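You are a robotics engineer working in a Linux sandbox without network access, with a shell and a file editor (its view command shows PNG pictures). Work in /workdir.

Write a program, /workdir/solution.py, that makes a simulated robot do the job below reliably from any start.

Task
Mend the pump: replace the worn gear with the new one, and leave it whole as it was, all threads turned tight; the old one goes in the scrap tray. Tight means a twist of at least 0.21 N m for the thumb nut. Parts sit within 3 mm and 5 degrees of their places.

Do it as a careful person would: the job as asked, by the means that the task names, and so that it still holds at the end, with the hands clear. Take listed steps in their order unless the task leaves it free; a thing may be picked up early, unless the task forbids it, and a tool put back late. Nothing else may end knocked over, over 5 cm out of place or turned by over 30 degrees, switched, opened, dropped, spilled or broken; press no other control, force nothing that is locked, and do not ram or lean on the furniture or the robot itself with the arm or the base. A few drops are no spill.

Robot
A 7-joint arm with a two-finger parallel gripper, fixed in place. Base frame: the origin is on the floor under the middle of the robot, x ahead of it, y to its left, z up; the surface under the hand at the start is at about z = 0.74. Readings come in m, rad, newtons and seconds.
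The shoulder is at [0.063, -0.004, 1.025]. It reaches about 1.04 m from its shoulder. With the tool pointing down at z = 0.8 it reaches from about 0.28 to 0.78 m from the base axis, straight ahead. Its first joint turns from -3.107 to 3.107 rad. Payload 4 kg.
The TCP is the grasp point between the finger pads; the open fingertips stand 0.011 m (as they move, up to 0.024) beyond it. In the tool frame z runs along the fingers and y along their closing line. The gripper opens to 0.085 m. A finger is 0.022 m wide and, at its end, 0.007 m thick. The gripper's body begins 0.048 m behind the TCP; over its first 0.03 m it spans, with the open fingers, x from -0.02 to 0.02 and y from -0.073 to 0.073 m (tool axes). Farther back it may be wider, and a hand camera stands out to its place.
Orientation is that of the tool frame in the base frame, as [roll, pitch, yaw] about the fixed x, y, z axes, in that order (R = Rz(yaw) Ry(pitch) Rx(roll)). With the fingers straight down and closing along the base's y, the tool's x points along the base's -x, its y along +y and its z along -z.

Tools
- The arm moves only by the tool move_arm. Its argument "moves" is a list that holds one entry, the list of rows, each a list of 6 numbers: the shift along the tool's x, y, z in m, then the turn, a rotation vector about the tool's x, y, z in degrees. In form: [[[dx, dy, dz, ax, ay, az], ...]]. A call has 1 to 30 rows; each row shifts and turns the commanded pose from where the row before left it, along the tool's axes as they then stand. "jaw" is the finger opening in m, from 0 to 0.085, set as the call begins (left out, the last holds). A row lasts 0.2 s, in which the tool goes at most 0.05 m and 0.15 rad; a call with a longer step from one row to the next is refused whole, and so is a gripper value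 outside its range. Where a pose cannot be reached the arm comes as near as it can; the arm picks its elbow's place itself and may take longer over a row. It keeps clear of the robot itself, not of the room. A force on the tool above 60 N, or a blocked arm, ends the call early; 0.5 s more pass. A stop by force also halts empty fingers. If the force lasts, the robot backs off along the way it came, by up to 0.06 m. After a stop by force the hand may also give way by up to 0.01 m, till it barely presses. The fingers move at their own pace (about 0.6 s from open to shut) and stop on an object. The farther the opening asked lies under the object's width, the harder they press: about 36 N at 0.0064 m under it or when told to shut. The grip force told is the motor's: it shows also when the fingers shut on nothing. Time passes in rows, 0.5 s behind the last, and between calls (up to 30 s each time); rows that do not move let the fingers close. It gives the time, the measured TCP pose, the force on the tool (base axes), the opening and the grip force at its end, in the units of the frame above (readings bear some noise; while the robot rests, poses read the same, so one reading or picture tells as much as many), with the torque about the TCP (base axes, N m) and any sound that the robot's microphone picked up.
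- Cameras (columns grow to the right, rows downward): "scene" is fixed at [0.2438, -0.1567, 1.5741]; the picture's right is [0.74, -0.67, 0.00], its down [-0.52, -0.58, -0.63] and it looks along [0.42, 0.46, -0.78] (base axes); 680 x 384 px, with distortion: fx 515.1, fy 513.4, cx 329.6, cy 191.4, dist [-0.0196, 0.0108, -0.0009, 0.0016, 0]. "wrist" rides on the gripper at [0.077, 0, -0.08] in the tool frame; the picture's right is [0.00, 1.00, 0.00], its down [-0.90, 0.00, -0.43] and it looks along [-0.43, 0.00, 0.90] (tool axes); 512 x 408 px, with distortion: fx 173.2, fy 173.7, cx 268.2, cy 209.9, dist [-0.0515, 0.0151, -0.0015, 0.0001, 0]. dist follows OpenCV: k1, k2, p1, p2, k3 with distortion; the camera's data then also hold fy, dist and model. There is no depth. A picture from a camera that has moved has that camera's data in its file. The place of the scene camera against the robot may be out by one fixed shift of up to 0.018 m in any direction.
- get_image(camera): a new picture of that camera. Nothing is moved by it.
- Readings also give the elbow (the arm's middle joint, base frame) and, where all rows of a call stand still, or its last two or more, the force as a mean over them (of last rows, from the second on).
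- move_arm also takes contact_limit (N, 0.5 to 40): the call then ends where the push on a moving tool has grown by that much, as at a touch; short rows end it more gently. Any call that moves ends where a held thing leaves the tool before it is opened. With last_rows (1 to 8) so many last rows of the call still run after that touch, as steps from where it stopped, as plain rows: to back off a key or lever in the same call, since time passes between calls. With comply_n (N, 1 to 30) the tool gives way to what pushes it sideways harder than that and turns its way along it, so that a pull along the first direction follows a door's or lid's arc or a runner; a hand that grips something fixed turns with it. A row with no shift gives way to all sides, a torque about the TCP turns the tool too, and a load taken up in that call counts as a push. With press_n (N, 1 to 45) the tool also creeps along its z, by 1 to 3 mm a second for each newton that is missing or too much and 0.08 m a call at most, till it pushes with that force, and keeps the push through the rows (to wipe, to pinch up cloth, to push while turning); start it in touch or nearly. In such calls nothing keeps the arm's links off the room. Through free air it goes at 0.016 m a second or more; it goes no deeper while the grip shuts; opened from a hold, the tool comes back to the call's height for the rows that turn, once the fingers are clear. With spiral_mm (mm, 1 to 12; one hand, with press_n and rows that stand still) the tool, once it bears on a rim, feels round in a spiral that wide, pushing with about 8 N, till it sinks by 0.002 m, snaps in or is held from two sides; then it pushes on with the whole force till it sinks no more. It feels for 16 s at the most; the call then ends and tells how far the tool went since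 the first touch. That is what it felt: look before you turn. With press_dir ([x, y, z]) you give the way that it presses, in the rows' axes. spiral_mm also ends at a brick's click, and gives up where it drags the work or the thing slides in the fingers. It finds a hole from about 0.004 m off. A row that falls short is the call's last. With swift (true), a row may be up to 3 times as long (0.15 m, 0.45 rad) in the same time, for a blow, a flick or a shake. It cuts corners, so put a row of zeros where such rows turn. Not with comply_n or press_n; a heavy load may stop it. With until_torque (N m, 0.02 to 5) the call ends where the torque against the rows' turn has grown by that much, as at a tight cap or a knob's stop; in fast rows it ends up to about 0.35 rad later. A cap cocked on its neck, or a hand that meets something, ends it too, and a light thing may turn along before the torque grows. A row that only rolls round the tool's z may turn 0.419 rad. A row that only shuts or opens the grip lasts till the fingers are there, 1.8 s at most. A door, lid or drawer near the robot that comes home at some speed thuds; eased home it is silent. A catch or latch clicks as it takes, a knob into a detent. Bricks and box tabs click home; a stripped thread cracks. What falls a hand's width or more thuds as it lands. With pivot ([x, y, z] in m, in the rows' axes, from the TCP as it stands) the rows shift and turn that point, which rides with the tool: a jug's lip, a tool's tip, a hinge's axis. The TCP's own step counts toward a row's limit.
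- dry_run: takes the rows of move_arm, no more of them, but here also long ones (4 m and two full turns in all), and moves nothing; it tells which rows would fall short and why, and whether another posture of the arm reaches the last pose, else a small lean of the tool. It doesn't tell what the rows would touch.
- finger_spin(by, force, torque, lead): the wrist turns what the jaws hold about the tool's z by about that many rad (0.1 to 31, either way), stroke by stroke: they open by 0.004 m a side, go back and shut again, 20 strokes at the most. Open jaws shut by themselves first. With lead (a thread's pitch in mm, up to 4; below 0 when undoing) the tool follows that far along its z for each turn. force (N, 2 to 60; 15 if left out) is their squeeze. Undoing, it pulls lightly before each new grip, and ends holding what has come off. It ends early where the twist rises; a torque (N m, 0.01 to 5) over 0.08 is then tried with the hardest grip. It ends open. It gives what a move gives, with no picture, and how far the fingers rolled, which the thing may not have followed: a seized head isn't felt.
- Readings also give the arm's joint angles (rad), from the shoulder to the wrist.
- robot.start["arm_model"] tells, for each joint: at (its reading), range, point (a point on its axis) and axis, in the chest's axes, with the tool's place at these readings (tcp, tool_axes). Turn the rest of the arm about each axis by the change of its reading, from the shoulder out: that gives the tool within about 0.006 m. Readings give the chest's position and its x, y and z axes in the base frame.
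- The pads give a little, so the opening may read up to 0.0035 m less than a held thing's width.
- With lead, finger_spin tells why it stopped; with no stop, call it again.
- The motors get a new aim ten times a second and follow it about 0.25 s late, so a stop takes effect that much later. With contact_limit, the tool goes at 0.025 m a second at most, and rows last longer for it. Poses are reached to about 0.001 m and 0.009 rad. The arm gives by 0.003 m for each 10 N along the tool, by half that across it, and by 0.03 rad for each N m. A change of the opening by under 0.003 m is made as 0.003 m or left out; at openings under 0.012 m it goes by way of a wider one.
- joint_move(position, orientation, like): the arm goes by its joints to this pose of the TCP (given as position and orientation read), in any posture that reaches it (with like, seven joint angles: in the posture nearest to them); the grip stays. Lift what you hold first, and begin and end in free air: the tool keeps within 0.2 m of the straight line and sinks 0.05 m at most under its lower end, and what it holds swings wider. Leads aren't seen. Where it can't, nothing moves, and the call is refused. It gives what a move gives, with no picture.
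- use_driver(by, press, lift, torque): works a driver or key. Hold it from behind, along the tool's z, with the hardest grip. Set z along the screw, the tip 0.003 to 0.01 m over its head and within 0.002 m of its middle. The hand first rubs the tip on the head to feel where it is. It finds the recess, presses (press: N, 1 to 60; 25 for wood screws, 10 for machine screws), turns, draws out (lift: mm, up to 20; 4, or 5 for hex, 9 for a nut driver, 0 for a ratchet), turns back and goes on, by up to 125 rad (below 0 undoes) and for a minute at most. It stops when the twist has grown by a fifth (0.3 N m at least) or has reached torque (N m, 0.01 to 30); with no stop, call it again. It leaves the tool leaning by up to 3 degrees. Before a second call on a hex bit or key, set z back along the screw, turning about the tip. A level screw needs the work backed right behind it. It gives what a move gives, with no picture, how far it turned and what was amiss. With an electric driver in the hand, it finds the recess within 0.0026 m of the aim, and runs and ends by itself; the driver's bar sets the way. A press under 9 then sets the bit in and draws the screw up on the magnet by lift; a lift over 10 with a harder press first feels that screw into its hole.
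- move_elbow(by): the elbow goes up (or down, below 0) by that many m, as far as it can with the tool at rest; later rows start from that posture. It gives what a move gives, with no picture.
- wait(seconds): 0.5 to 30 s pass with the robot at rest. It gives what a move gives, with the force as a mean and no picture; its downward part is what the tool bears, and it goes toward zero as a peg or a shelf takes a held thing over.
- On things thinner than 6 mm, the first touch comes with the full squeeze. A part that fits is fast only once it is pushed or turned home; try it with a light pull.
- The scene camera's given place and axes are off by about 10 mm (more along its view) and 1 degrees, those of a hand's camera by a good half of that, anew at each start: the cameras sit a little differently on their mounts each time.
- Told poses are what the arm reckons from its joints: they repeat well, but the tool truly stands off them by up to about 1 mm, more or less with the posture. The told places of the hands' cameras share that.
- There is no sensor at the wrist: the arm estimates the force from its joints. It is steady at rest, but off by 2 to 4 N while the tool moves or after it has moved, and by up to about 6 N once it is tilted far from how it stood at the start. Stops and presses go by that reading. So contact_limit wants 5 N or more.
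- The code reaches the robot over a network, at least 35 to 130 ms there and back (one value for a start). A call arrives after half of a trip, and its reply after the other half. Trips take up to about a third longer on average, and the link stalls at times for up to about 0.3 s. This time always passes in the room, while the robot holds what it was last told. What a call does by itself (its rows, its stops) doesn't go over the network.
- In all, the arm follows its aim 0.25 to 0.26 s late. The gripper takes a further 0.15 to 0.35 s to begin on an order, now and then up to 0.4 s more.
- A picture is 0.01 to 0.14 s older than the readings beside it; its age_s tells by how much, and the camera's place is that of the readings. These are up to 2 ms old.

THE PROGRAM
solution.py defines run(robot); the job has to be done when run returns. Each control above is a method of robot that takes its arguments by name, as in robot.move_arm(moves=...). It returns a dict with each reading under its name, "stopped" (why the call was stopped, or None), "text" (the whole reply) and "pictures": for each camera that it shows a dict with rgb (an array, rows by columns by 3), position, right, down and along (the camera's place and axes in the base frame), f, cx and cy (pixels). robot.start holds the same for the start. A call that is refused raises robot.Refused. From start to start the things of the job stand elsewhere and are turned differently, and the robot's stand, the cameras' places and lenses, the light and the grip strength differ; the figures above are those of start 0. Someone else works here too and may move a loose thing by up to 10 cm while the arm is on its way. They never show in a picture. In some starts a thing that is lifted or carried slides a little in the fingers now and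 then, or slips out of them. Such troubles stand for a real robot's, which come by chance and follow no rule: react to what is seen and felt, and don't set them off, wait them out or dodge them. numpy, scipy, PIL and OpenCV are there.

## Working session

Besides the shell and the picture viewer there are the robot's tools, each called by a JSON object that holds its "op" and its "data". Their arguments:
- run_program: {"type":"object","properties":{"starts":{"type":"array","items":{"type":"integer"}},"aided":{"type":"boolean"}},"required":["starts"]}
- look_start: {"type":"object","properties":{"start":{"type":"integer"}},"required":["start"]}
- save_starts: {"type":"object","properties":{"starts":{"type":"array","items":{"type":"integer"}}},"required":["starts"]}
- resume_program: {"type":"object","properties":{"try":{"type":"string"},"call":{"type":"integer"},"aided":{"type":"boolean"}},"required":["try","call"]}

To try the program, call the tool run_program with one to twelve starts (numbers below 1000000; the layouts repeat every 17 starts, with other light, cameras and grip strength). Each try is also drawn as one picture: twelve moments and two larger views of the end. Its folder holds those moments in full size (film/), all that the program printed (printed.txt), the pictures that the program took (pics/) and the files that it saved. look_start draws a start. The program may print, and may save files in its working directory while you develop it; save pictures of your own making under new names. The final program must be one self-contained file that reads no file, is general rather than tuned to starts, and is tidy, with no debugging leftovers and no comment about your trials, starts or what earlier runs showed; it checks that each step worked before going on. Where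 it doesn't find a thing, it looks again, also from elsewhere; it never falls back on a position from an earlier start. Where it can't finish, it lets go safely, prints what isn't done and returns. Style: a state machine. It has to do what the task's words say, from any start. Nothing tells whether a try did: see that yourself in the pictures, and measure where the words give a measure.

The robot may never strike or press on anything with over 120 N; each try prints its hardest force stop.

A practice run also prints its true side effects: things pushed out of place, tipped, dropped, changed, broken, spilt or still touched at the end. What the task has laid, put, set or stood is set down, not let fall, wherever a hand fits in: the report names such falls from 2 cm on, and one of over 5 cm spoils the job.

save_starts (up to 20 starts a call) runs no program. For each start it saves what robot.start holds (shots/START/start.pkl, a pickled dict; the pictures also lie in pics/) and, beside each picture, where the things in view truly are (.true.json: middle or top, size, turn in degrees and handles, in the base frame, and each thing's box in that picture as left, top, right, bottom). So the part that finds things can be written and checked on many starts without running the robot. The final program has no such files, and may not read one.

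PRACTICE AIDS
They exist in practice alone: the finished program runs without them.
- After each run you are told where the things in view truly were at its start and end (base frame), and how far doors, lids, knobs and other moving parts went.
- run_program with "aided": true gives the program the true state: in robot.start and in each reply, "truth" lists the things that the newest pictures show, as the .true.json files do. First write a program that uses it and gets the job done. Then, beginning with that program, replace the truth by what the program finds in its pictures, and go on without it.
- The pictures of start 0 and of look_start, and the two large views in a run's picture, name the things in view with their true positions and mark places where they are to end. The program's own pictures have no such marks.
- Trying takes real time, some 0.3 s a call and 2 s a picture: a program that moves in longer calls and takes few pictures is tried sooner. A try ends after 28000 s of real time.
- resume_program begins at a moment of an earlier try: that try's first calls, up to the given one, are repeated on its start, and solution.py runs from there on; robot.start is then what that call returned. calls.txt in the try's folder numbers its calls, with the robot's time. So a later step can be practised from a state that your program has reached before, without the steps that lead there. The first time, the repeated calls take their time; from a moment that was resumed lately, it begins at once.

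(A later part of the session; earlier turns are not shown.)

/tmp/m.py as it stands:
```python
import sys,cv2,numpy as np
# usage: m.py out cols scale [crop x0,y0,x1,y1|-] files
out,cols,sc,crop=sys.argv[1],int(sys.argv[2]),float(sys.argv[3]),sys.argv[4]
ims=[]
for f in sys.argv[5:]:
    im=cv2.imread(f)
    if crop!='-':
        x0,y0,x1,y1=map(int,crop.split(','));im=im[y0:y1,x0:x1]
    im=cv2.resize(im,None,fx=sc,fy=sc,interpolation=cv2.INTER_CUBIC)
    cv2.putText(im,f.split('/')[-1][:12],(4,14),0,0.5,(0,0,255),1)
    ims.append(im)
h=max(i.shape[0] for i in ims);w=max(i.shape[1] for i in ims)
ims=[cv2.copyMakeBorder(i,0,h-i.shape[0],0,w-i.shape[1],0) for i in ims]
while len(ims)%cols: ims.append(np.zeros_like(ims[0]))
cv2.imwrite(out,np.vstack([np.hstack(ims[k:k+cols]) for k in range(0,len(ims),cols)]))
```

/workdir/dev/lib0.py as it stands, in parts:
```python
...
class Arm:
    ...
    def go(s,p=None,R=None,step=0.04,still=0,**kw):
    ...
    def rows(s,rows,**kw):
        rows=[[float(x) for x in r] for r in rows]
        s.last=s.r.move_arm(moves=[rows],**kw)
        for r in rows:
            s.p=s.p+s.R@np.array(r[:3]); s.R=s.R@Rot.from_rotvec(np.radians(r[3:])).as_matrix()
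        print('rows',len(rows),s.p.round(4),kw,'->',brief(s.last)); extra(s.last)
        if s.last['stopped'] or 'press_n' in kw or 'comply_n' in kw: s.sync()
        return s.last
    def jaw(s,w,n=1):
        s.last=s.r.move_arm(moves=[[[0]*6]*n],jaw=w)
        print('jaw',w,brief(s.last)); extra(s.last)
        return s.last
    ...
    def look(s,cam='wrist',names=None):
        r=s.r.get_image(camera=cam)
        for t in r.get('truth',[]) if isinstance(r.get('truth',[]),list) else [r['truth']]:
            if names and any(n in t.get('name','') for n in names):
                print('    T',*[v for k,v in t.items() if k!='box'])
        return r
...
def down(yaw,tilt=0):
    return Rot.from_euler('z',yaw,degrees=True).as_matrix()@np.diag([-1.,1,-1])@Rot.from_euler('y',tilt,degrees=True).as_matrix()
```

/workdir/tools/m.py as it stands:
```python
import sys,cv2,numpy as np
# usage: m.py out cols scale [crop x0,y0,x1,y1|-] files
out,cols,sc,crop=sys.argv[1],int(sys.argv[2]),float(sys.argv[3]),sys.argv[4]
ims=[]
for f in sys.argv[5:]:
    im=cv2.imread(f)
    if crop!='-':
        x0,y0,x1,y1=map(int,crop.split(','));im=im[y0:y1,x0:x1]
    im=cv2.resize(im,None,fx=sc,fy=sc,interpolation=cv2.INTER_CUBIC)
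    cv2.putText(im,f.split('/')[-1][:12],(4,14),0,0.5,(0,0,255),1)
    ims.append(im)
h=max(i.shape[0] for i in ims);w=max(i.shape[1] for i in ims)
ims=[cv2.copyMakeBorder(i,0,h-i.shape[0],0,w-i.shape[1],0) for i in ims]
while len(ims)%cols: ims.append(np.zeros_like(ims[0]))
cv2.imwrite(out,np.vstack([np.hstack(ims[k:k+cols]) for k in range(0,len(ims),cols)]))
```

```bash
cd /workdir; head -40 runs/008_start0/printed.txt | cut -c1-260; tail -28 runs/008_start0/calls.txt | tr '\n' ';'
```

```text
jaw 0.042 [51] q7=2.574 t=253.8 p=[0.6093, 0.3038, 0.8366] o=[3.14, 0.0, -2.649] F=[-0.2, -0.6, -0.3] M=[0.22, -0.07, -0.11] w=0.0423 g=0.1 st=None
    | mean force: [-1.14, 0.13, -0.51]
go [0.61   0.304  0.8362] {} -> [51] q7=2.566 t=254.6 p=[0.6114, 0.3032, 0.8378] o=[3.14, 0.0, -2.668] F=[0.1, 0.6, 0.9] M=[-0.02, -0.08, -0.09] w=0.0423 g=0.0 st=None
rows 15 [0.61   0.304  0.8362] {} -> [55] q7=-2.257 t=260.2 p=[0.6114, 0.3033, 0.8375] o=[3.141, 0.0, -2.181] F=[0.1, -0.5, 0.6] M=[0.14, -0.03, 0.13] w=0.0423 g=0.0 st=None
jaw 0 [58] q7=-2.257 t=261.8 p=[0.61, 0.3045, 0.8377] o=[3.136, -0.002, -2.182] F=[-1.6, -0.8, 0.4] M=[0.36, 0.13, 0.13] w=0.0276 g=36.1 st=None
    | mean force: [-1.17, -0.87, 0.58]
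rows 18 [0.61   0.304  0.8414] {} -> [75] q7=2.576 t=268.0 p=[0.61, 0.3042, 0.8391] o=[3.14, -0.002, -2.664] F=[-4.6, 0.4, -4.5] M=[0.24, -0.28, 0.02] w=0.0276 g=35.7 st=None
    | mean force: [-4.6, 0.15, -4.71]
lag 0.002253900832531741 [0.103, 1.246, -1.265, 1.007, 1.133, 1.501, 2.576]
rows 3 [0.61   0.304  0.8374] {'jaw': 0.04} -> [77] q7=2.581 t=269.2 p=[0.6119, 0.3028, 0.8393] o=[-3.141, -0.001, -2.662] F=[-2.0, -1.3, -0.8] M=[0.28, -0.32, -0.04] w=0.0403 g=0.0 st=None
    | mean force: [-2.26, -1.37, -0.45]
rows 15 [0.61   0.304  0.8374] {} -> [83] q7=-2.206 t=274.8 p=[0.6118, 0.3036, 0.8395] o=[-3.136, -0.002, -2.185] F=[-1.0, -0.7, 0.3] M=[0.11, -0.16, -0.02] w=0.0403 g=0.1 st=None
jaw 0 [86] q7=-2.203 t=276.0 p=[0.6097, 0.3039, 0.8394] o=[-3.138, -0.002, -2.182] F=[-3.1, 0.0, -1.0] M=[0.05, -0.18, 0.0] w=0.0273 g=35.8 st=None
    | mean force: [-2.27, -0.48, -0.38]
rows 18 [0.61   0.304  0.8425] {} -> [98] q7=2.613 t=282.2 p=[0.6094, 0.3041, 0.8409] o=[3.142, -0.005, -2.66] F=[-5.9, 1.5, -6.0] M=[-0.2, -0.22, 0.01] w=0.0273 g=35.7 st=None
    | mean force: [-5.91, 1.5, -6.07]
lag 0.0016078067381531946 [0.122, 1.196, -1.148, 1.005, 1.025, 1.449, 2.613]
rows 3 [0.61   0.304  0.8385] {'jaw': 0.04} -> [100] q7=2.606 t=283.3 p=[0.6119, 0.3026, 0.8409] o=[3.14, 0.003, -2.668] F=[-0.1, -1.6, -0.7] M=[0.22, 0.02, 0.02] w=0.0399 g=0.0 st=None
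    | mean force: [-0.05, -1.17, -0.79]
rows 15 [0.61   0.304  0.8385] {} -> [105] q7=-2.224 t=288.9 p=[0.6107, 0.3032, 0.8409] o=[-3.14, -0.001, -2.186] F=[-1.0, -0.4, -1.1] M=[0.05, -0.2, 0.01] w=0.0399 g=0.1 st=None
jaw 0 [106] q7=-2.224 t=290.1 p=[0.6095, 0.304, 0.841] o=[3.14, -0.002, -2.181] F=[-3.0, -1.8, 0.5] M=[0.39, -0.01, 0.06] w=0.0273 g=35.4 st=None
    | mean force: [-2.12, -1.35, 0.01]
rows 18 [0.61   0.304  0.8437] {} -> [119] q7=2.546 t=296.3 p=[0.6095, 0.3043, 0.8421] o=[3.138, -0.002, -2.664] F=[-4.0, 2.0, -4.9] M=[-0.09, -0.25, -0.01] w=0.0273 g=35.8 st=None
    | mean force: [-3.84, 1.87, -4.58]
lag 0.001561712643774693 [0.091, 1.299, -1.401, 1.007, 1.248, 1.576, 2.546]
rows 3 [0.61   0.304  0.8397] {'jaw': 0.04} -> [120] q7=2.552 t=297.4 p=[0.6112, 0.3028, 0.8424] o=[3.138, -0.002, -2.662] F=[-1.4, -0.5, 1.1] M=[0.14, -0.29, 0.06] w=0.0399 g=0.0 st=None
    | mean force: [-1.26, -0.62, 0.86]
rows 15 [0.61   0.304  0.8397] {} -> [127] q7=-2.246 t=303.0 p=[0.6114, 0.3033, 0.843] o=[-3.138, 0.002, -2.187] F=[0.8, 0.1, -0.5] M=[-0.06, 0.19, 0.09] w=0.0399 g=0.1 st=None
jaw 0 [128] q7=-2.246 t=304.2 p=[0.6099, 0.3046, 0.8421] o=[3.138, 0.0, -2.185] F=[-1.8, -0.4, 2.6] M=[0.22, 0.32, 0.04] w=0.0273 g=35.0 st=None
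    | mean force: [-0.91, -0.47, 1.35]
rows 18 [0.61   0.304  0.8448] {} -> [137] q7=2.564 t=310.4 p=[0.61, 0.3045, 0.8434] o=[3.142, -0.004, -2.658] F=[-3.8, 3.0, -7.3] M=[-0.03, 0.03, -0.01] w=0.0273 g=36.1 st=None
    | mean force: [-3.91, 3.1, -7.11]
lag 0.0014156185493960916 [0.098, 1.278, -1.353, 1.0, 1.206, 1.555, 2.564]
go [0.61   0.304  0.8748] {} -> [138] q7=2.583 t=311.1 p=[0.6104, 0.3045, 0.8436] o=[3.131, -0.022, -2.66] F=[12.2, 9.6, -25.9] M=[0.16, -0.3, 0.01] w=0.0273 g=35.7 st=None
    T thumb nut [0.61, 0.304, 0.823] [0.028, 0.028, 0.019] 134.0 0 [0.814, 0.833]
    T thumb nut [0.501, 0.149, 0.749] [0.028, 0.028, 0.019] -100.0 0 [0.74, 0.759]
go [0.5  0.35 0.88] {} -> [140] q7=2.501 t=312.1 p=[0.6002, 0.2998, 0.8523] o=[-3.133, 0.014, -2.681] F=[-5.5, -1.5, 1.7] M=[-0.2, 0.05, -0.1] w=0.0273 g=35.7 st=stopped in row 3: the force on the tool passed its limit at 60 N (the readings are from after the 
    | stops so far: 1, the hardest at 60 N
    | stopped in row 3: the force on the tool passed its limit at 60 N (the readings are from after the stop); the commanded pose is now the measured one
go [0.5   0.35  0.775] {} -> [143] q7=2.306 t=313.4 p=[0.5725, 0.3085, 0.8313] o=[-3.082, 0.047, -2.726] F=[-0.6, 1.1, 1.3] M=[-0.14, -0.01, 0.1] w=0.0 g=27.4 st=stopped in row 4: the force on the tool passed its limit at 60 N (the readings are from after the 
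35 251.8 s move_arm;36 251.8 s get_image;37 253.8 s move_arm;38 254.6 s move_arm;39 260.2 s move_arm;40 261.8 s move_arm;41 268.0 s move_arm;42 269.2 s move_arm;43 274.8 s move_arm;44 276.0 s move_arm;45 282.2 s move_arm;46 283.3 s move_arm;47 288.9 s move_arm;48 290.1 s move_arm;49 296.3 s move_arm;50 297.4 s move_arm;51 303.0 s move_arm;52 304.2 s move_arm;53 310.4 s move_arm;54 311.1 s move_arm;55 311.2 s get_image;56 312.1 s move_arm;57 313.4 s move_arm;58 319.3 s move_arm;59 320.5 s move_arm;60 321.8 s move_arm;61 323.5 s move_arm;62 323.5 s get_image;
```

```bash
cd /workdir; cat dev/lib0.py > solution.py; cat >> solution.py <<'E'
Z=[0]*6
def rl(ang,dz=0):
    n=int(np.ceil(abs(ang)/0.41))
    return [[0,0,dz/n,0,0,np.degrees(ang/n)]]*n
def run(robot):
    a=Arm(robot)
    print(robot.dry_run(moves=[[[0,0,-0.01,0,0,0]]]))
    a.p=np.array([0.6106,0.3042,0.8468])
    lead=0.00125*5.8/6.283
    for k in range(4):
        a.rows([[0,0,0.005,0,0,0],Z,Z]+rl(5.8),jaw=0.04)
        z0=a.jaw(0)['position'][2]
        r=a.rows(rl(-5.8,-lead)+[[0,0,-0.005,0,0,0],Z,Z])
        rise=r['position'][2]-z0
        print('rise',rise)
        if rise>0.0035: break
    a.go(a.p+[0,0,0.03],contact_limit=10)
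    if a.last['stopped']: return
    a.look(names=['nut'])
    a.go([0.50,0.35,0.88])
    a.go([0.50,0.35,0.775])
    a.go([0.50,0.35,0.755],contact_limit=6,step=0.004)
    a.jaw(0.045)
    a.go([0.50,0.35,0.88])
    r=robot.joint_move(position=[0.63,0.25,0.87],orientation=[3.14159,0,3.14159],like=[0.4,0.7,0,1.3,0,1.1,-1.0]); print(r['text'])
    a.last=r;a.p=np.array([0.63,0.25,0.87]);a.R=down(0)
    a.jaw(0.085)
    a.look(names=['cover'])
    a.go([0.61,0.25,0.87],down(90))
    a.look()
    a.go([0.61,0.25,0.813])
    a.jaw(0)
    a.go([0.61,0.25,0.86],contact_limit=15)
    a.look(names=['cover','gear','gasket'])
    if a.last['stopped']: return
    a.go([0.50,0.25,0.87])
    a.look(names=['cover','gear','gasket'])
    a.go([0.50,0.25,0.785])
    a.go([0.50,0.25,0.755],contact_limit=6,step=0.004)
    a.jaw(0.085)
    a.go([0.50,0.25,0.87])
    a.go([0.64,0.25,0.85],down(0))
    a.look(names=['cover','gear','gasket'])
    a.go([0.70,0.25,0.85],down(0,-10))
    a.look()
E
```

```text
(no output)
```

{"op": "resume_program", "data": {"try": "runs/008_start0", "call": 53, "aided": true}}

```text
start 0: the program ran to its end; ended at 382 s after 33 calls; force stops 0; side effects: none; picture: runs/009_start0/film.png
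truly, at the start (base frame, m): new gear middle [0.671, 0.121, 0.765], turned 166.0 degrees; pump gasket middle [0.61, 0.25, 0.791], turned -90.0 degrees; pump cover middle [0.61, 0.25, 0.797], turned -90.0 degrees; thumb nut middle [0.61, 0.304, 0.817], turned -90.0 degrees; thumb nut middle [0.61, 0.196, 0.817], turned -90.0 degrees; scrap tray top [0.7, 0.01, 0.744], turned -90.0 degrees; leaflet middle [0.808, 0.342, 0.873], turned -90.0 degrees
truly, at the end (base frame, m): steel gear middle [0.61, 0.267, 0.779], turned -90.0 degrees; new gear middle [0.671, 0.121, 0.765], turned 166.0 degrees; pump gasket middle [0.61, 0.25, 0.791], turned -90.0 degrees; pump cover middle [0.5, 0.251, 0.751], turned -90.0 degrees; thumb nut middle [0.502, 0.35, 0.749], turned 74.0 degrees; thumb nut middle [0.501, 0.149, 0.749], turned -100.0 degrees; worn gear middle [0.61, 0.234, 0.779], turned -72.0 degrees; scrap tray top [0.7, 0.01, 0.744], turned -90.0 degrees; leaflet middle [0.808, 0.342, 0.873], turned -90.0 degrees; scrap tray middle [0.7, 0.01, 0.752], turned -90.0 degrees
0.018] -90.0 0 [0.782, 0.8]
    T pump cover [0.61, 0.25, 0.844] [0.136, 0.056, 0.022] -90.0 0 [0.833, 0.855]
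    T worn gear [0.61, 0.234, 0.779] [0.038, 0.037, 0.05] -72.0 0 [0.754, 0.804]
go [0.5  0.25 0.87] {} -> [135] q7=-1.216 t=372.2 p=[0.5, 0.2494, 0.8698] o=[-3.14, 0.002, -1.571] F=[0.0, 0.6, -1.7] M=[-0.1, 0.0, 0.0] w=0.056 g=35.8 st=None
    T steel gear [0.61, 0.267, 0.779] [0.038, 0.037, 0.05] -90.0 0 [0.754, 0.804]
    T new gear [0.671, 0.121, 0.765] [0.038, 0.037, 0.05] 166.0 0 [0.74, 0.79]
    T pump gasket [0.61, 0.25, 0.791] [0.172, 0.056, 0.018] -90.0 0 [0.782, 0.8]
    T pump cover [0.5, 0.25, 0.853] [0.136, 0.056, 0.022] -90.0 0 [0.842, 0.864]
    T worn gear [0.61, 0.234, 0.779] [0.038, 0.037, 0.05] -72.0 0 [0.754, 0.804]
go [0.5   0.25  0.785] {} -> [137] q7=-1.164 t=373.4 p=[0.5003, 0.2499, 0.7849] o=[3.14, 0.002, -1.571] F=[0.3, 0.1, -1.9] M=[-0.01, 0.07, 0.11] w=0.056 g=35.6 st=None
go [0.5   0.25  0.755] {'contact_limit': 6} -> [139] q7=-1.154 t=375.3 p=[0.4999, 0.2504, 0.7675] o=[3.141, 0.002, -1.571] F=[-1.6, -0.4, -0.5] M=[0.02, -0.26, 0.08] w=0.056 g=35.5 st=stopped in row 7: the force on the tool changed by as much as was asked; the commanded pose now lies on the row's line, as far along as the tool got
    | stopped in row 7: the force on the tool changed by as much as was asked; the commanded pose now lies on the row's line, as far along as the tool got
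jaw 0.085 [139] q7=-1.154 t=376.4 p=[0.4999, 0.2504, 0.7677] o=[3.141, 0.002, -1.571] F=[-1.5, -0.3, 1.6] M=[0.01, -0.24, 0.09] w=0.0851 g=0.1 st=None
    | mean force: [-1.51, -0.41, 1.02]
go [0.5  0.25 0.87] {} -> [140] q7=-1.218 t=377.7 p=[0.5001, 0.2495, 0.8703] o=[3.141, 0.002, -1.571] F=[0.3, -0.7, 0.8] M=[0.06, 0.0, 0.05] w=0.0851 g=0.0 st=None
go [0.64 0.25 0.85] {} -> [142] q7=-2.962 t=380.9 p=[0.6403, 0.2492, 0.8488] o=[-3.136, 0.0, -3.14] F=[-2.2, -0.3, 0.9] M=[0.04, -0.3, 0.05] w=0.0851 g=0.0 st=None
    T steel gear [0.61, 0.267, 0.779] [0.038, 0.037, 0.05] -90.0 0 [0.754, 0.804]
    T new gear [0.671, 0.121, 0.765] [0.038, 0.037, 0.05] 166.0 0 [0.74, 0.79]
    T pump gasket [0.61, 0.25, 0.791] [0.172, 0.056, 0.018] -90.0 0 [0.782, 0.8]
    T pump cover [0.5, 0.251, 0.751] [0.136, 0.056, 0.022] -90.0 0 [0.74, 0.762]
    T worn gear [0.61, 0.234, 0.779] [0.038, 0.037, 0.05] -72.0 0 [0.754, 0.804]
go [0.7  0.25 0.85] {} -> [143] q7=-2.981 t=381.9 p=[0.7006, 0.2492, 0.8498] o=[-3.138, 0.171, 3.138] F=[-2.4, -0.8, -0.1] M=[0.02, -0.33, 0.1] w=0.0851 g=0.1 st=None
```

```bash
cd /workdir; cut -c1-250 runs/009_start0/printed.txt | head -40
```

```text
{'stopped': None, 'text': 'every row is in reach', 'every row is in reach': '', 'truth': [{'name': 'new gear', 'centre': [0.671, 0.121, 0.765], 'size': [0.038, 0.037, 0.05], 'yaw': 166.0, 'tilt': 0, 'foot_top_z': [0.74, 0.79]}, {'name': 'pump gasket'
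rows 18 [0.6106 0.3042 0.8418] {'jaw': 0.04} -> [78] q7=-2.227 t=316.6 p=[0.6112, 0.303, 0.8434] o=[-3.138, 0.003, -2.183] F=[-0.6, 0.9, 0.1] M=[-0.12, -0.09, 0.11] w=0.0399 g=0.1 st=None
jaw 0 [80] q7=-2.225 t=317.8 p=[0.6098, 0.3043, 0.8428] o=[3.14, 0.004, -2.18] F=[-1.4, -0.9, 1.1] M=[0.33, 0.19, 0.09] w=0.0273 g=35.8 st=None
    | mean force: [-0.83, -0.51, 0.9]
rows 18 [0.6106 0.3042 0.848 ] {} -> [87] q7=2.609 t=324.0 p=[0.61, 0.3044, 0.8442] o=[-3.14, -0.004, -2.66] F=[-3.4, 1.9, -7.5] M=[0.22, -0.19, -0.05] w=0.0273 g=35.6 st=None
    | mean force: [-3.23, 1.83, -7.23]
rise 0.0013999999999999568
rows 18 [0.6106 0.3042 0.843 ] {'jaw': 0.04} -> [92] q7=-2.269 t=330.2 p=[0.6117, 0.3031, 0.8448] o=[-3.14, 0.004, -2.19] F=[-1.0, 1.1, 0.5] M=[-0.23, -0.07, 0.0] w=0.0403 g=0.0 st=None
jaw 0 [93] q7=-2.258 t=331.3 p=[0.6099, 0.3043, 0.8444] o=[3.14, 0.003, -2.177] F=[-3.8, -0.7, 1.9] M=[0.21, 0.0, -0.03] w=0.0276 g=36.2 st=None
    | mean force: [-2.95, -0.28, 1.49]
rows 18 [0.6106 0.3042 0.8491] {} -> [101] q7=2.581 t=337.5 p=[0.6121, 0.3022, 0.8516] o=[3.138, 0.003, -2.667] F=[-1.1, 0.2, 2.1] M=[-0.07, -0.18, 0.06] w=0.0273 g=35.7 st=None
    | mean force: [-1.28, 0.45, 1.38]
rise 0.007199999999999984
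go [0.6106 0.3042 0.8791] {'contact_limit': 10} -> [104] q7=2.601 t=339.3 p=[0.6106, 0.3029, 0.8808] o=[3.137, 0.002, -2.665] F=[1.6, 0.3, -0.3] M=[-0.05, 0.2, 0.1] w=0.0273 g=35.5 st=None
    T thumb nut [0.611, 0.303, 0.861] [0.028, 0.028, 0.019] 76.0 0 [0.851, 0.87]
    T thumb nut [0.501, 0.149, 0.749] [0.028, 0.028, 0.019] -100.0 0 [0.74, 0.759]
go [0.5  0.35 0.88] {} -> [107] q7=2.269 t=340.5 p=[0.5004, 0.3499, 0.8812] o=[-3.138, 0.003, -2.669] F=[1.0, 0.4, -0.1] M=[-0.17, 0.12, 0.07] w=0.0273 g=35.5 st=None
go [0.5   0.35  0.775] {} -> [108] q7=2.199 t=341.8 p=[0.5012, 0.3503, 0.7762] o=[-3.14, 0.003, -2.667] F=[1.1, -0.5, -0.9] M=[0.07, 0.17, 0.06] w=0.0273 g=35.5 st=None
go [0.5   0.35  0.755] {'contact_limit': 6} -> [109] q7=2.199 t=343.1 p=[0.5016, 0.3501, 0.771] o=[-3.14, 0.002, -2.669] F=[0.0, -1.9, 0.7] M=[0.27, 0.04, 0.07] w=0.0273 g=36.3 st=stopped in row 4: the force on the tool changed by as much as was aske
    | stopped in row 4: the force on the tool changed by as much as was asked; the commanded pose now lies on the row's line, as far along as the tool got
jaw 0.045 [110] q7=2.199 t=344.2 p=[0.5016, 0.3501, 0.771] o=[-3.14, 0.002, -2.669] F=[0.2, -1.8, 0.4] M=[0.27, 0.04, 0.07] w=0.0451 g=0.0 st=None
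    | mean force: [0.18, -1.82, 0.5]
go [0.5  0.35 0.88] {} -> [111] q7=2.269 t=345.6 p=[0.5003, 0.35, 0.8798] o=[-3.14, 0.003, -2.669] F=[-0.4, 1.2, -0.2] M=[-0.19, 0.04, 0.02] w=0.0451 g=0.1 st=None
clock: 361.3
position: [0.6305, 0.25, 0.8701]
orientation: [-3.14, -0.006, -3.136]
force: [0.3, -1.4, -0.2]
torque: [0.31, -0.01, -0.01]
grip_width: 0.0451
gripper_force: 0.0
joint angles: [0.887, 1.264, 1.541, 1.054, -1.285, 1.702, -2.955]
elbow: [0.3239, 0.3049, 1.146]
chest position: [0.0001, 0.0001, 1.0247]
chest axes: [[1.0, 0.0, 0.0], [0.0, 1.0, 0.0], [0.0, 0.0, 1.0]]
jaw 0.085 [121] q7=-2.957 t=362.6 p=[0.63, 0.2502, 0.8699] o=[3.14, -0.002, 3.14] F=[0.6, 0.3, 1.4] M=[0.09, 0.02, 0.0] w=0.0851 g=0.1 st=None
    | mean force: [0.43, -0.17, 0.97]
    T pump cover [0.61, 0.25, 0.797] [0.136, 0.056, 0.022] -90.0 0 [0.786, 0.808]
go [0.61 0.25 0.87] {} -> [124] q7=-1.367 t=365.7 p=[0.61, 0.2504, 0.8698] o=[3.138, 0.002, -1.572] F=[0.0, 0.3, -1.4] M=[0.1, 0.04, 0.07] w=0.0851 g=0.0 st=None
go [0.61  0.25  0.813] {} -> [127] q7=-1.337 t=366.7 p=[0.6105, 0.2499, 0.8131] o=[3.14, 0.002, -1.576] F=[-1.1, 0.1, -0.1] M=[-0.05, -0.12, 0.07] w=0.0851 g=0.0 st=None
jaw 0 [130] q7=-1.332 t=368.5 p=[0.6101, 0.2499, 0.8131] o=[3.138, 0.002, -1.569] F=[-0.9, 0.8, 0.3] M=[-0.16, -0.1, 0.07] w=0.056 g=35.8 st=None
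```

```bash
cd /workdir; ls runs/009_start0/pics/*png; python3 tools/m.py view/a.png 2 2.2 110,110,430,330 $(ls runs/009_start0/pics/*wrist.png | tail -6)
```

```text
runs/009_start0/pics/082_wrist.png
runs/009_start0/pics/091_wrist.png
runs/009_start0/pics/093_wrist.png
runs/009_start0/pics/097_wrist.png
runs/009_start0/pics/099_wrist.png
runs/009_start0/pics/106_wrist.png
runs/009_start0/pics/108_wrist.png
```

View /workdir/view/a.png

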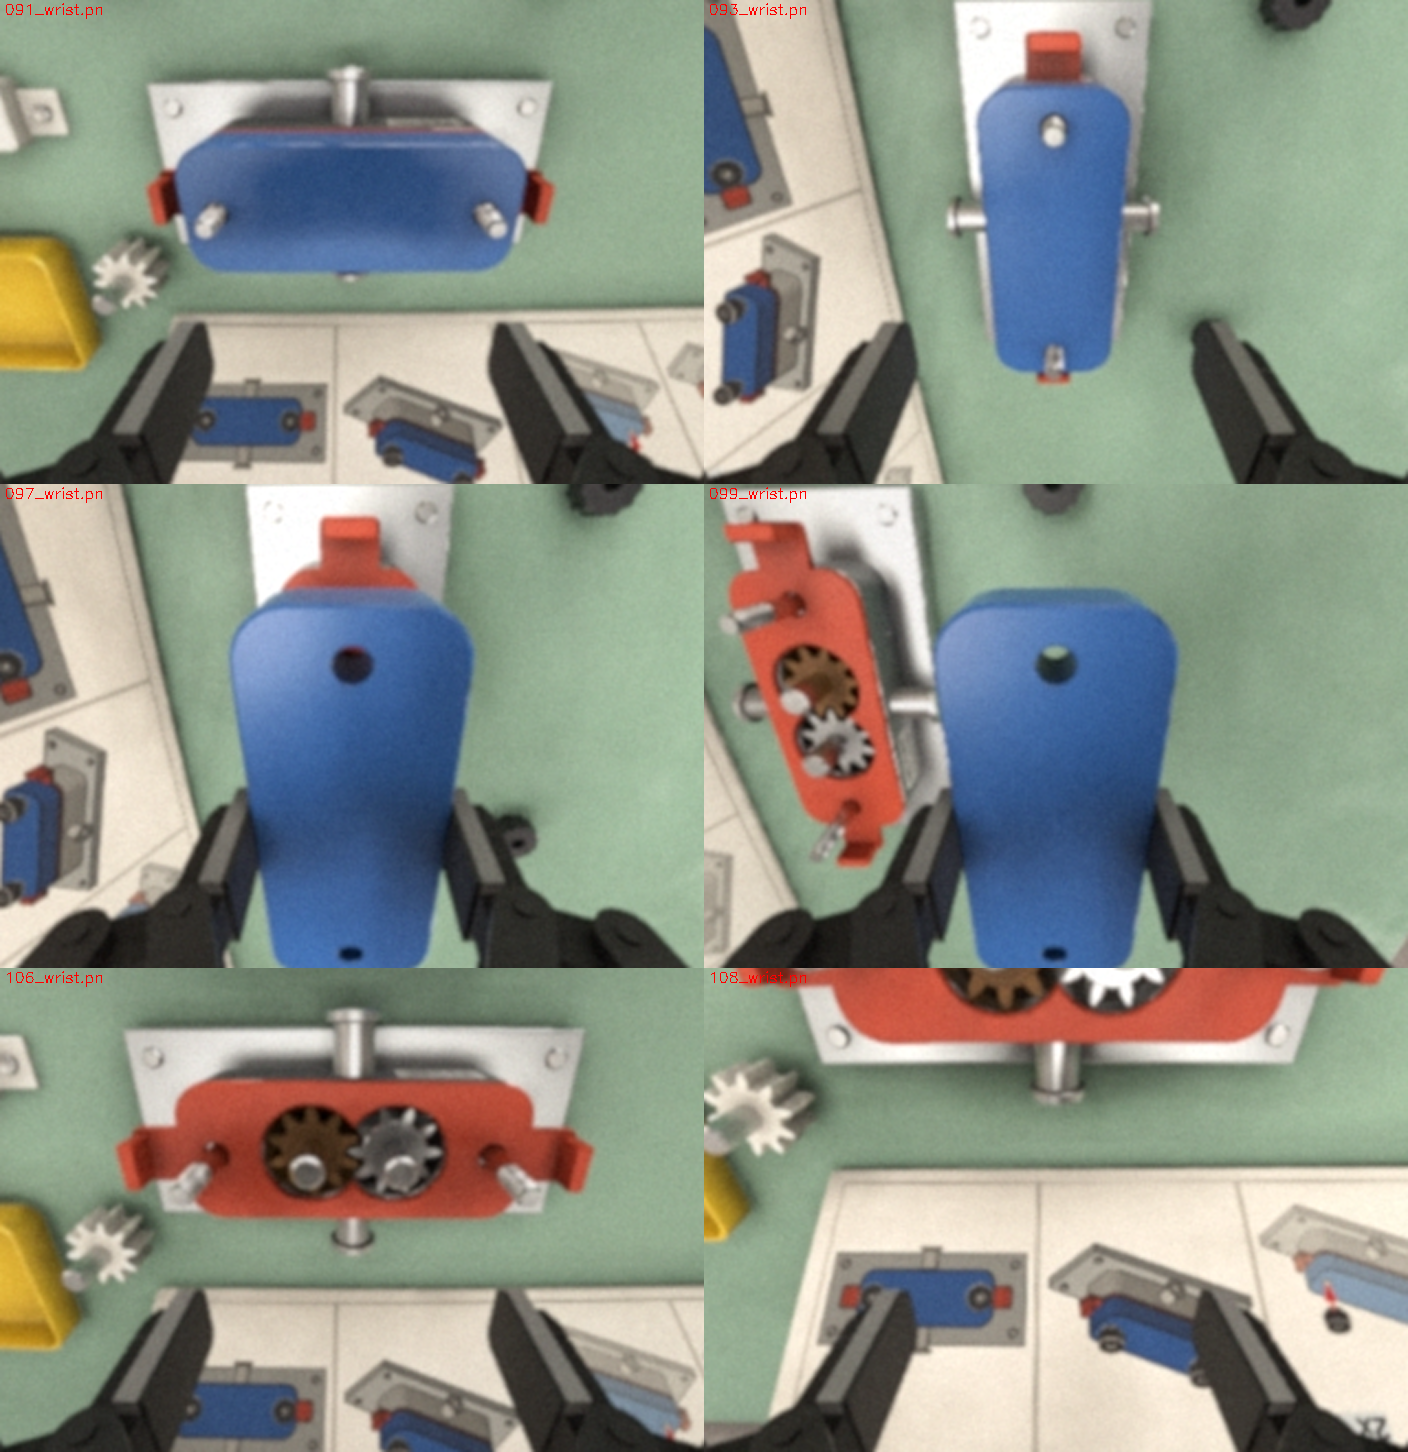

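```bash
cd /workdir; cat >> dev/lib0.py <<'E'
Z=[0]*6
def rl(ang,dz=0):
    n=int(np.ceil(abs(ang)/0.41))
    return [[0,0,dz/n,0,0,np.degrees(ang/n)]]*n
def T(r,name):
    return [t for t in r['truth'] if t['name']==name]
E
cat dev/lib0.py > solution.py; cat >> solution.py <<'E'
def run(robot):
    a=Arm(robot)
    a.p=np.array([0.70,0.25,0.85]);a.R=down(0,-10)
    a.go([0.61,0.234,0.87],down(0),jaw=0.03)
    a.go([0.61,0.234,0.87],down(90))
    r=robot.move_elbow(by=0.3); print(r['text'])
    a.go([0.61,0.2335,0.85],still=2)
    a.look()
    a.go([0.61,0.2335,0.8125],still=2)
    a.look()
    a.jaw(0)
    a.look(names=['worn'])
    a.go([0.61,0.2335,0.85],contact_limit=10)
    a.look(names=['worn','gasket','steel'])
    if a.last['stopped']: return
    a.go([0.61,0.2335,0.895])
    a.go([0.70,0.01,0.895])
    a.look()
    a.go([0.70,0.01,0.81],still=2)
    a.go([0.70,0.01,0.79],contact_limit=6,step=0.003)
    a.jaw(0.03)
    a.go([0.70,0.01,0.85])
    a.go([0.671,0.121,0.85],still=2)
    a.look(names=['gear'])
    a.go([0.671,0.121,0.7985],still=2)
    a.look()
    a.jaw(0)
    a.go([0.671,0.121,0.895])
    r=a.look(names=['gear'])
    yn=T(r,'new gear')[0]['yaw']
    d=(-72-yn+18)%36-18
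    a.go([0.61,0.2335,0.895],down(90+d))
    a.go([0.61,0.2335,0.85],still=2)
    a.look(names=['gear'])
    a.go([0.61,0.2335,0.805],contact_limit=8,step=0.003)
    a.look(names=['gear'])
E
```

```text
(no output)
```

{"op": "resume_program", "data": {"try": "runs/009_start0", "call": 86, "aided": true}}

```text
start 0: the program ran to its end; ended at 416 s after 30 calls; force stops 0; side effects: mp idler is still touched; picture: runs/010_start0/film.png
truly, at the start (base frame, m): new gear middle [0.671, 0.121, 0.765], turned 166.0 degrees; pump gasket middle [0.61, 0.25, 0.791], turned -90.0 degrees; pump cover middle [0.61, 0.25, 0.797], turned -90.0 degrees; thumb nut middle [0.61, 0.304, 0.817], turned -90.0 degrees; thumb nut middle [0.61, 0.196, 0.817], turned -90.0 degrees; scrap tray top [0.7, 0.01, 0.744], turned -90.0 degrees; leaflet middle [0.808, 0.342, 0.873], turned -90.0 degrees
truly, at the end (base frame, m): steel gear middle [0.61, 0.267, 0.779], turned -90.0 degrees; new gear middle [0.61, 0.234, 0.779], turned -180.0 degrees; pump gasket middle [0.61, 0.251, 0.791], turned -90.0 degrees; pump cover middle [0.5, 0.251, 0.751], turned -90.0 degrees; thumb nut middle [0.502, 0.35, 0.749], turned 76.0 degrees; thumb nut middle [0.501, 0.149, 0.749], turned -100.0 degrees; worn gear middle [0.701, 0.01, 0.769], turned -72.0 degrees; scrap tray top [0.7, 0.01, 0.744], turned -90.0 degrees; leaflet middle [0.808, 0.342, 0.873], turned -90.0 degrees; scrap tray middle [0.7, 0.01, 0.752], turned -90.0 degrees
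.5 p=[0.6995, 0.0102, 0.8503] o=[-3.14, -0.003, -1.571] F=[-0.7, 0.6, 0.1] M=[-0.09, -0.14, 0.13] w=0.0304 g=0.0 st=None
go [0.671 0.121 0.85 ] {} -> [98] q7=-1.723 t=405.1 p=[0.6701, 0.1213, 0.8498] o=[-3.14, -0.003, -1.571] F=[-0.7, -1.4, 0.1] M=[0.12, -0.03, -0.05] w=0.0304 g=0.1 st=None
    | mean force: [-0.72, -0.43, 0.44]
    T new gear [0.671, 0.121, 0.765] [0.038, 0.037, 0.05] 166.0 0 [0.74, 0.79]
    T worn gear [0.701, 0.01, 0.769] [0.038, 0.037, 0.05] -72.0 0 [0.744, 0.794]
go [0.671  0.121  0.7985] {} -> [99] q7=-1.716 t=406.5 p=[0.67, 0.1206, 0.7981] o=[-3.14, -0.003, -1.571] F=[-0.1, -0.2, 1.0] M=[0.0, 0.01, 0.06] w=0.0304 g=0.0 st=None
    | mean force: [0.34, -0.16, 1.08]
jaw 0 [101] q7=-1.716 t=407.9 p=[0.6702, 0.1206, 0.7984] o=[-3.14, -0.003, -1.571] F=[0.1, -0.1, 1.2] M=[-0.01, 0.0, 0.05] w=0.0119 g=36.3 st=None
    | mean force: [-0.04, -0.18, 1.08]
go [0.671 0.121 0.895] {} -> [102] q7=-1.719 t=409.1 p=[0.6704, 0.1214, 0.8948] o=[-3.14, -0.003, -1.569] F=[0.8, -1.7, -0.2] M=[0.22, 0.04, 0.1] w=0.0119 g=35.7 st=None
    T steel gear [0.61, 0.267, 0.779] [0.038, 0.037, 0.05] -90.0 0 [0.754, 0.804]
    T new gear [0.671, 0.122, 0.862] [0.038, 0.037, 0.05] 166.0 1 [0.836, 0.887]
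    T worn gear [0.701, 0.01, 0.769] [0.038, 0.037, 0.05] -72.0 0 [0.744, 0.794]
go [0.61   0.2335 0.895 ] {} -> [104] q7=-1.709 t=410.5 p=[0.6097, 0.2325, 0.8956] o=[3.14, 0.003, -1.326] F=[-2.1, -1.5, 1.0] M=[0.21, -0.19, -0.01] w=0.0119 g=35.5 st=None
go [0.61   0.2335 0.85  ] {} -> [105] q7=-1.705 t=411.8 p=[0.6092, 0.2331, 0.85] o=[3.138, 0.005, -1.326] F=[-0.2, -0.6, 0.8] M=[0.01, 0.01, 0.17] w=0.0119 g=35.6 st=None
    | mean force: [0.16, -0.68, 0.56]
    T steel gear [0.61, 0.267, 0.779] [0.038, 0.037, 0.05] -90.0 0 [0.754, 0.804]
    T new gear [0.609, 0.234, 0.817] [0.038, 0.037, 0.05] -180.0 1 [0.791, 0.842]
go [0.61   0.2335 0.805 ] {'contact_limit': 8} -> [109] q7=-1.703 t=415.6 p=[0.6097, 0.2334, 0.8124] o=[3.14, 0.002, -1.326] F=[-0.9, -0.4, 1.3] M=[0.04, -0.12, 0.05] w=0.0115 g=36.0 st=stopped in row 15: the force on the tool changed by as much as was asked; the commanded pose now lies on the row's line, as far along as the tool got
    | stopped in row 15: the force on the tool changed by as much as was asked; the commanded pose now lies on the row's line, as far along as the tool got
    T steel gear [0.61, 0.267, 0.779] [0.038, 0.037, 0.05] -90.0 0 [0.754, 0.804]
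    T new gear [0.61, 0.234, 0.779] [0.038, 0.037, 0.05] -180.0 0 [0.754, 0.804]
```

```bash
cd /workdir; cut -c1-200 runs/010_start0/printed.txt | head -36;python3 tools/m.py view/a.png 3 2.2 160,130,380,330 $(ls runs/010_start0/pics/*wrist.png | tail -12)
```

```text
go [0.61  0.234 0.87 ] {'jaw': 0.03} -> [75] q7=-2.857 t=383.1 p=[0.61, 0.2343, 0.8696] o=[3.14, 0.007, -3.14] F=[0.8, -0.2, 0.7] M=[0.12, 0.1, 0.09] w=0.0304 g=0.1 st=None
go [0.61  0.234 0.87 ] {} -> [77] q7=-1.321 t=386.1 p=[0.6104, 0.2333, 0.8698] o=[3.14, 0.0, -1.565] F=[-0.9, -0.4, -0.3] M=[0.04, 0.0, 0.15] w=0.0304 g=0.0 st=None
clock: 389.4
position: [0.6104, 0.2337, 0.8696]
orientation: [3.141, 0.0, -1.569]
force: [0.4, -1.0, 0.2]
torque: [0.11, 0.09, 0.15]
grip_width: 0.0304
gripper_force: 0.0
joint angles: [0.443, 0.833, 0.091, 1.161, -0.073, 1.152, -1.922]
elbow: [0.344, 0.1288, 1.3081]
out of reach, approached as far as the arm can: row 1
chest position: [0.0001, 0.0001, 1.0247]
chest axes: [[1.0, 0.0, 0.0], [0.0, 1.0, 0.0], [0.0, 0.0, 1.0]]
go [0.61   0.2335 0.85  ] {} -> [79] q7=-1.916 t=390.5 p=[0.6099, 0.2331, 0.8498] o=[3.14, 0.0, -1.569] F=[-0.4, -0.7, 0.3] M=[-0.03, -0.02, 0.06] w=0.0304 g=0.1 st=None
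    | mean force: [-0.2, -0.43, -0.16]
go [0.61   0.2335 0.8125] {} -> [83] q7=-1.911 t=391.7 p=[0.6101, 0.2333, 0.8116] o=[3.14, 0.0, -1.569] F=[0.1, -1.8, 1.4] M=[0.27, 0.03, 0.0] w=0.0304 g=0.0 st=None
    | mean force: [-0.5, -1.45, 0.55]
jaw 0 [84] q7=-1.911 t=393.0 p=[0.6102, 0.2333, 0.8118] o=[3.141, 0.0, -1.569] F=[0.1, -1.8, 1.2] M=[0.28, 0.0, 0.0] w=0.0119 g=35.7 st=None
    | mean force: [0.11, -1.78, 1.29]
    T worn gear [0.61, 0.234, 0.779] [0.038, 0.037, 0.05] -72.0 0 [0.754, 0.804]
go [0.61   0.2335 0.85  ] {'contact_limit': 10} -> [87] q7=-1.929 t=395.1 p=[0.6103, 0.2331, 0.8498] o=[3.14, 0.0, -1.569] F=[-0.8, -1.9, -1.1] M=[0.31, 0.0, 0.0] w=0.0119 g=35.4 st=None
    T pump gasket [0.609, 0.25, 0.791] [0.172, 0.056, 0.018] -90.0 0 [0.782, 0.8]
    T worn gear [0.61, 0.234, 0.817] [0.038, 0.037, 0.05] -72.0 0 [0.792, 0.842]
go [0.61   0.2335 0.895 ] {} -> [89] q7=-1.929 t=396.1 p=[0.6102, 0.2328, 0.8948] o=[3.14, -0.002, -1.569] F=[0.7, 1.6, 0.3] M=[-0.28, 0.15, -0.11] w=0.0119 g=36.1 st=None
go [0.7   0.01  0.895] {} -> [90] q7=-1.543 t=398.0 p=[0.7009, 0.01, 0.8952] o=[3.141, 0.0, -1.569] F=[-0.8, -0.6, 1.1] M=[0.02, -0.12, -0.15] w=0.0119 g=35.6 st=None
go [0.7  0.01 0.81] {} -> [94] q7=-1.552 t=399.8 p=[0.7008, 0.0098, 0.8103] o=[-3.14, -0.003, -1.571] F=[-0.8, -0.3, 0.6] M=[0.02, -0.19, 0.05] w=0.0119 g=36.3 st=None
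    | mean force: [-0.62, -0.2, 0.34]
go [0.7  0.01 0.79] {'contact_limit': 6} -> [95] q7=-1.55 t=401.4 p=[0.7013, 0.0099, 0.802] o=[-3.14, -0.003, -1.571] F=[-1.2, 0.9, 1.4] M=[-0.17, -0.12, 0.12] w=0.0119 g=35.6 st=stopped in row 6: the
    | stopped in row 6: the force on the tool changed by as much as was asked; the commanded pose now lies on the row's line, as far along as the tool got
jaw 0.03 [97] q7=-1.55 t=402.6 p=[0.7013, 0.0099, 0.8019] o=[-3.14, -0.003, -1.571] F=[-1.1, 0.9, 0.8] M=[-0.18, -0.14, 0.12] w=0.0304 g=0.1 st=None
    | mean force: [-1.09, 0.92, 0.93]
go [0.7  0.01 0.85] {} -> [97] q7=-1.552 t=403.5 p=[0.6995, 0.0102, 0.8503] o=[-3.14, -0.003, -1.571] F=[-0.7, 0.6, 0.1] M=[-0.09, -0.14, 0.13] w=0.0304 g=0.0 st=None
go [0.671 0.121 0.85 ] {} -> [98] q7=-1.723 t=405.1 p=[0.6701, 0.1213, 0.8498] o=[-3.14, -0.003, -1.571] F=[-0.7, -1.4, 0.1] M=[0.12, -0.03, -0.05] w=0.0304 g=0.1 st=None
    | mean force: [-0.72, -0.43, 0.44]
    T new gear [0.671, 0.121, 0.765] [0.038, 0.037, 0.05] 166.0 0 [0.74, 0.79]
```

View /workdir/view/a.png

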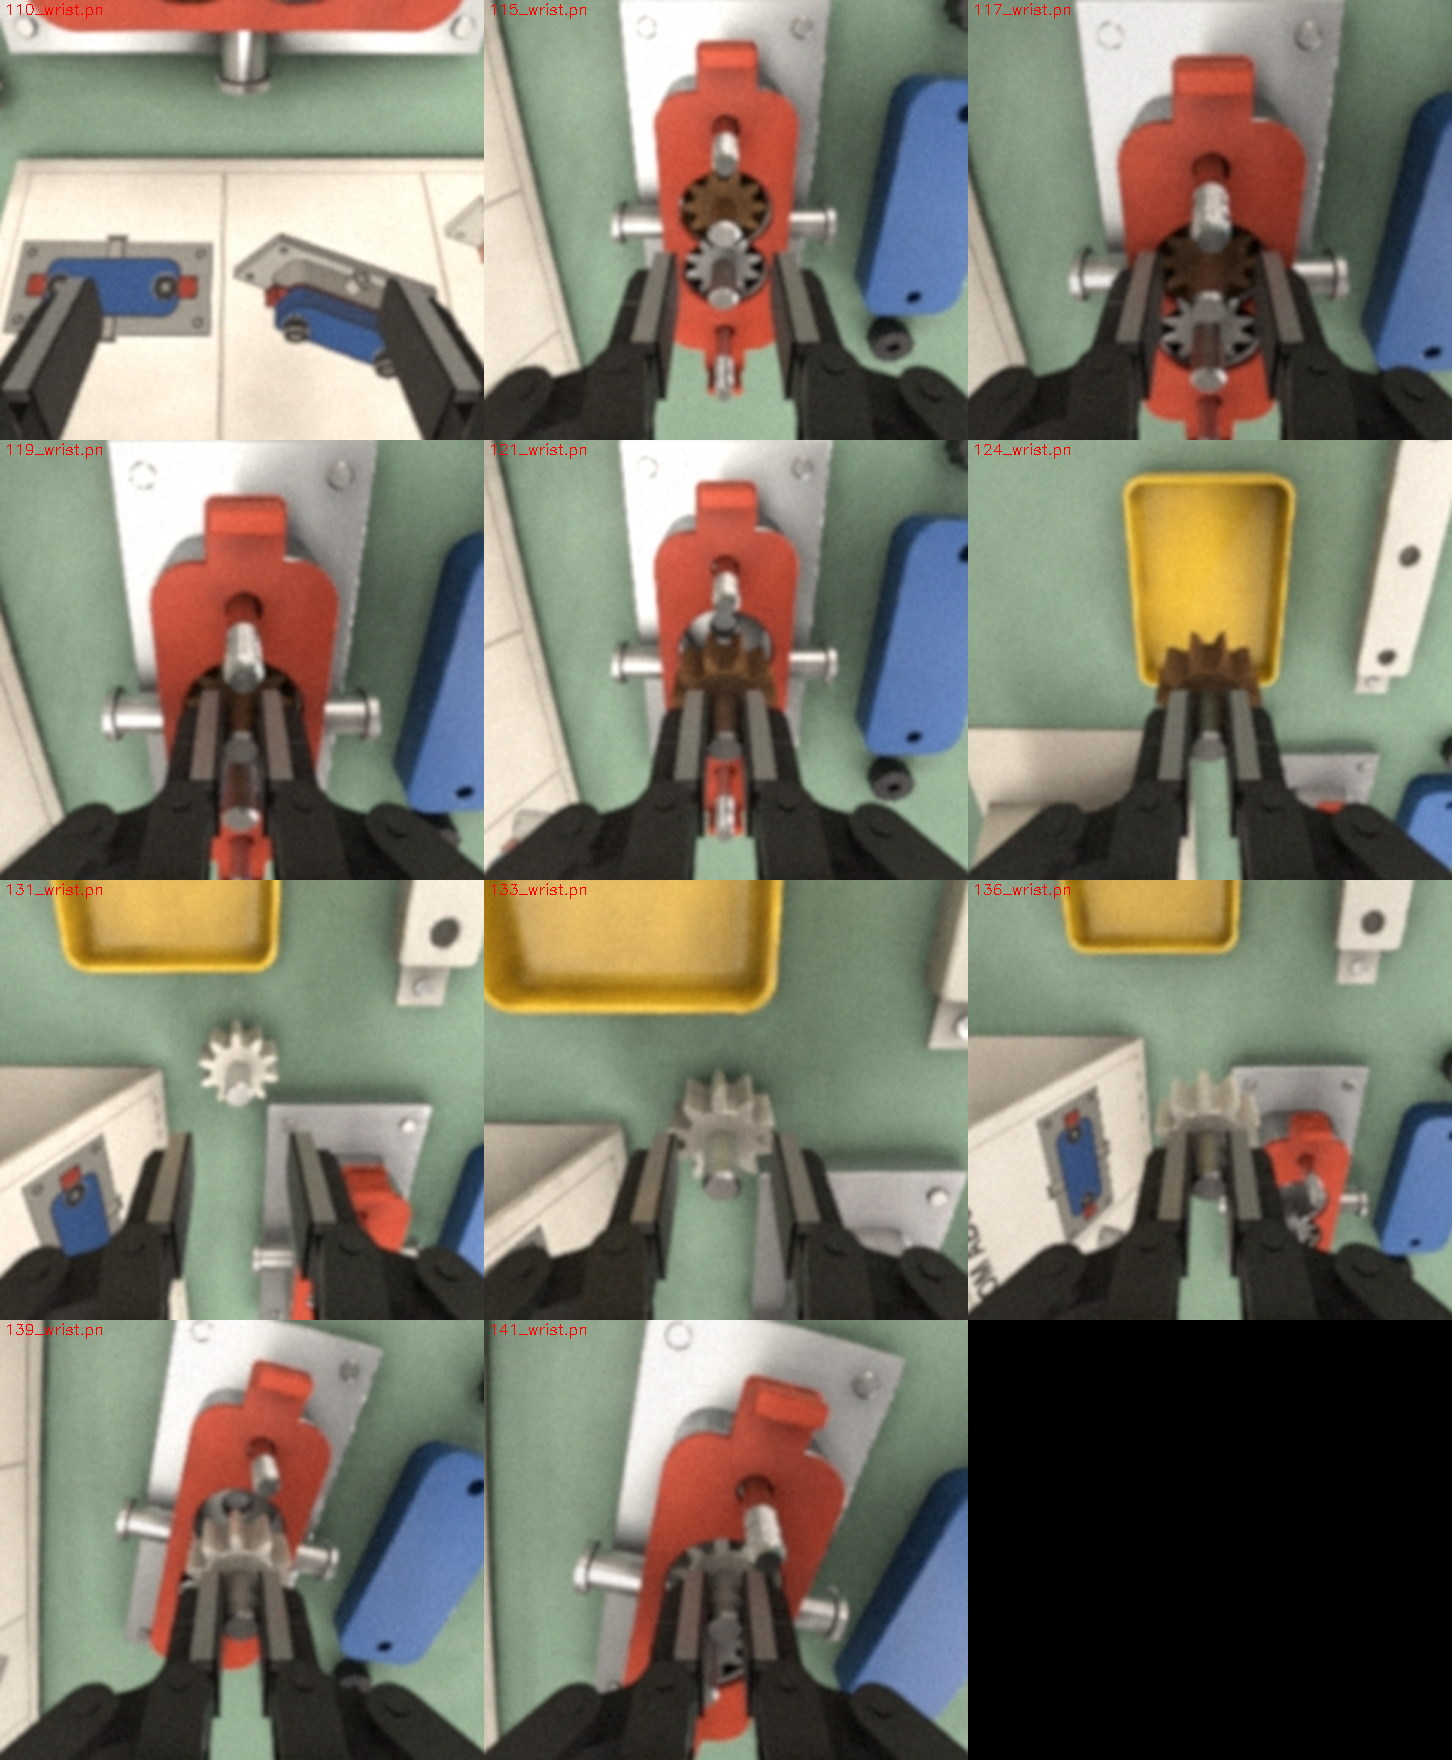

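```bash
cd /workdir; tail -1 runs/010_start0/calls.txt; cat dev/lib0.py > solution.py; cat >> solution.py <<'E'
def run(robot):
    a=Arm(robot)
    a.jaw(0.03)
    a.go([0.61,0.2335,0.87])
    a.go([0.5,0.2505,0.87],down(90),jaw=0.075)
    a.go([0.5,0.2505,0.80],still=1)
    a.look()
    a.go([0.5,0.2505,0.767],still=1)
    a.jaw(0)
    a.go([0.5,0.2505,0.865])
    a.go([0.61,0.25,0.865],still=2)
    a.look(names=['cover'])
    a.go([0.61,0.25,0.808],contact_limit=8,step=0.004)
    a.look(names=['cover','gasket'])
    a.jaw(0.075)
    a.go([0.61,0.25,0.87])
    a.go([0.501,0.149,0.87],jaw=0.045)
    a.go([0.501,0.149,0.80],still=1)
    a.look(names=['nut'])
    a.go([0.501,0.149,0.767],still=1)
    a.jaw(0)
    a.go([0.501,0.149,0.865])
    a.go([0.61,0.196,0.865],still=1)
    a.look(names=['nut'])
    for dx,dy in ((0.004,0),(0.003,0),(0.002,0),(0,0.002),(0.001,0),(0,0)):
        a.go([0.61+dx,0.196+dy,0.86],still=1)
        a.go([0.61+dx,0.196+dy,0.835],contact_limit=6,step=0.002)
        a.look(names=['nut'])
        if dx or dy: a.go(a.p+[0,0,0.012])
E
```

```text
116 415.6 s get_image
```

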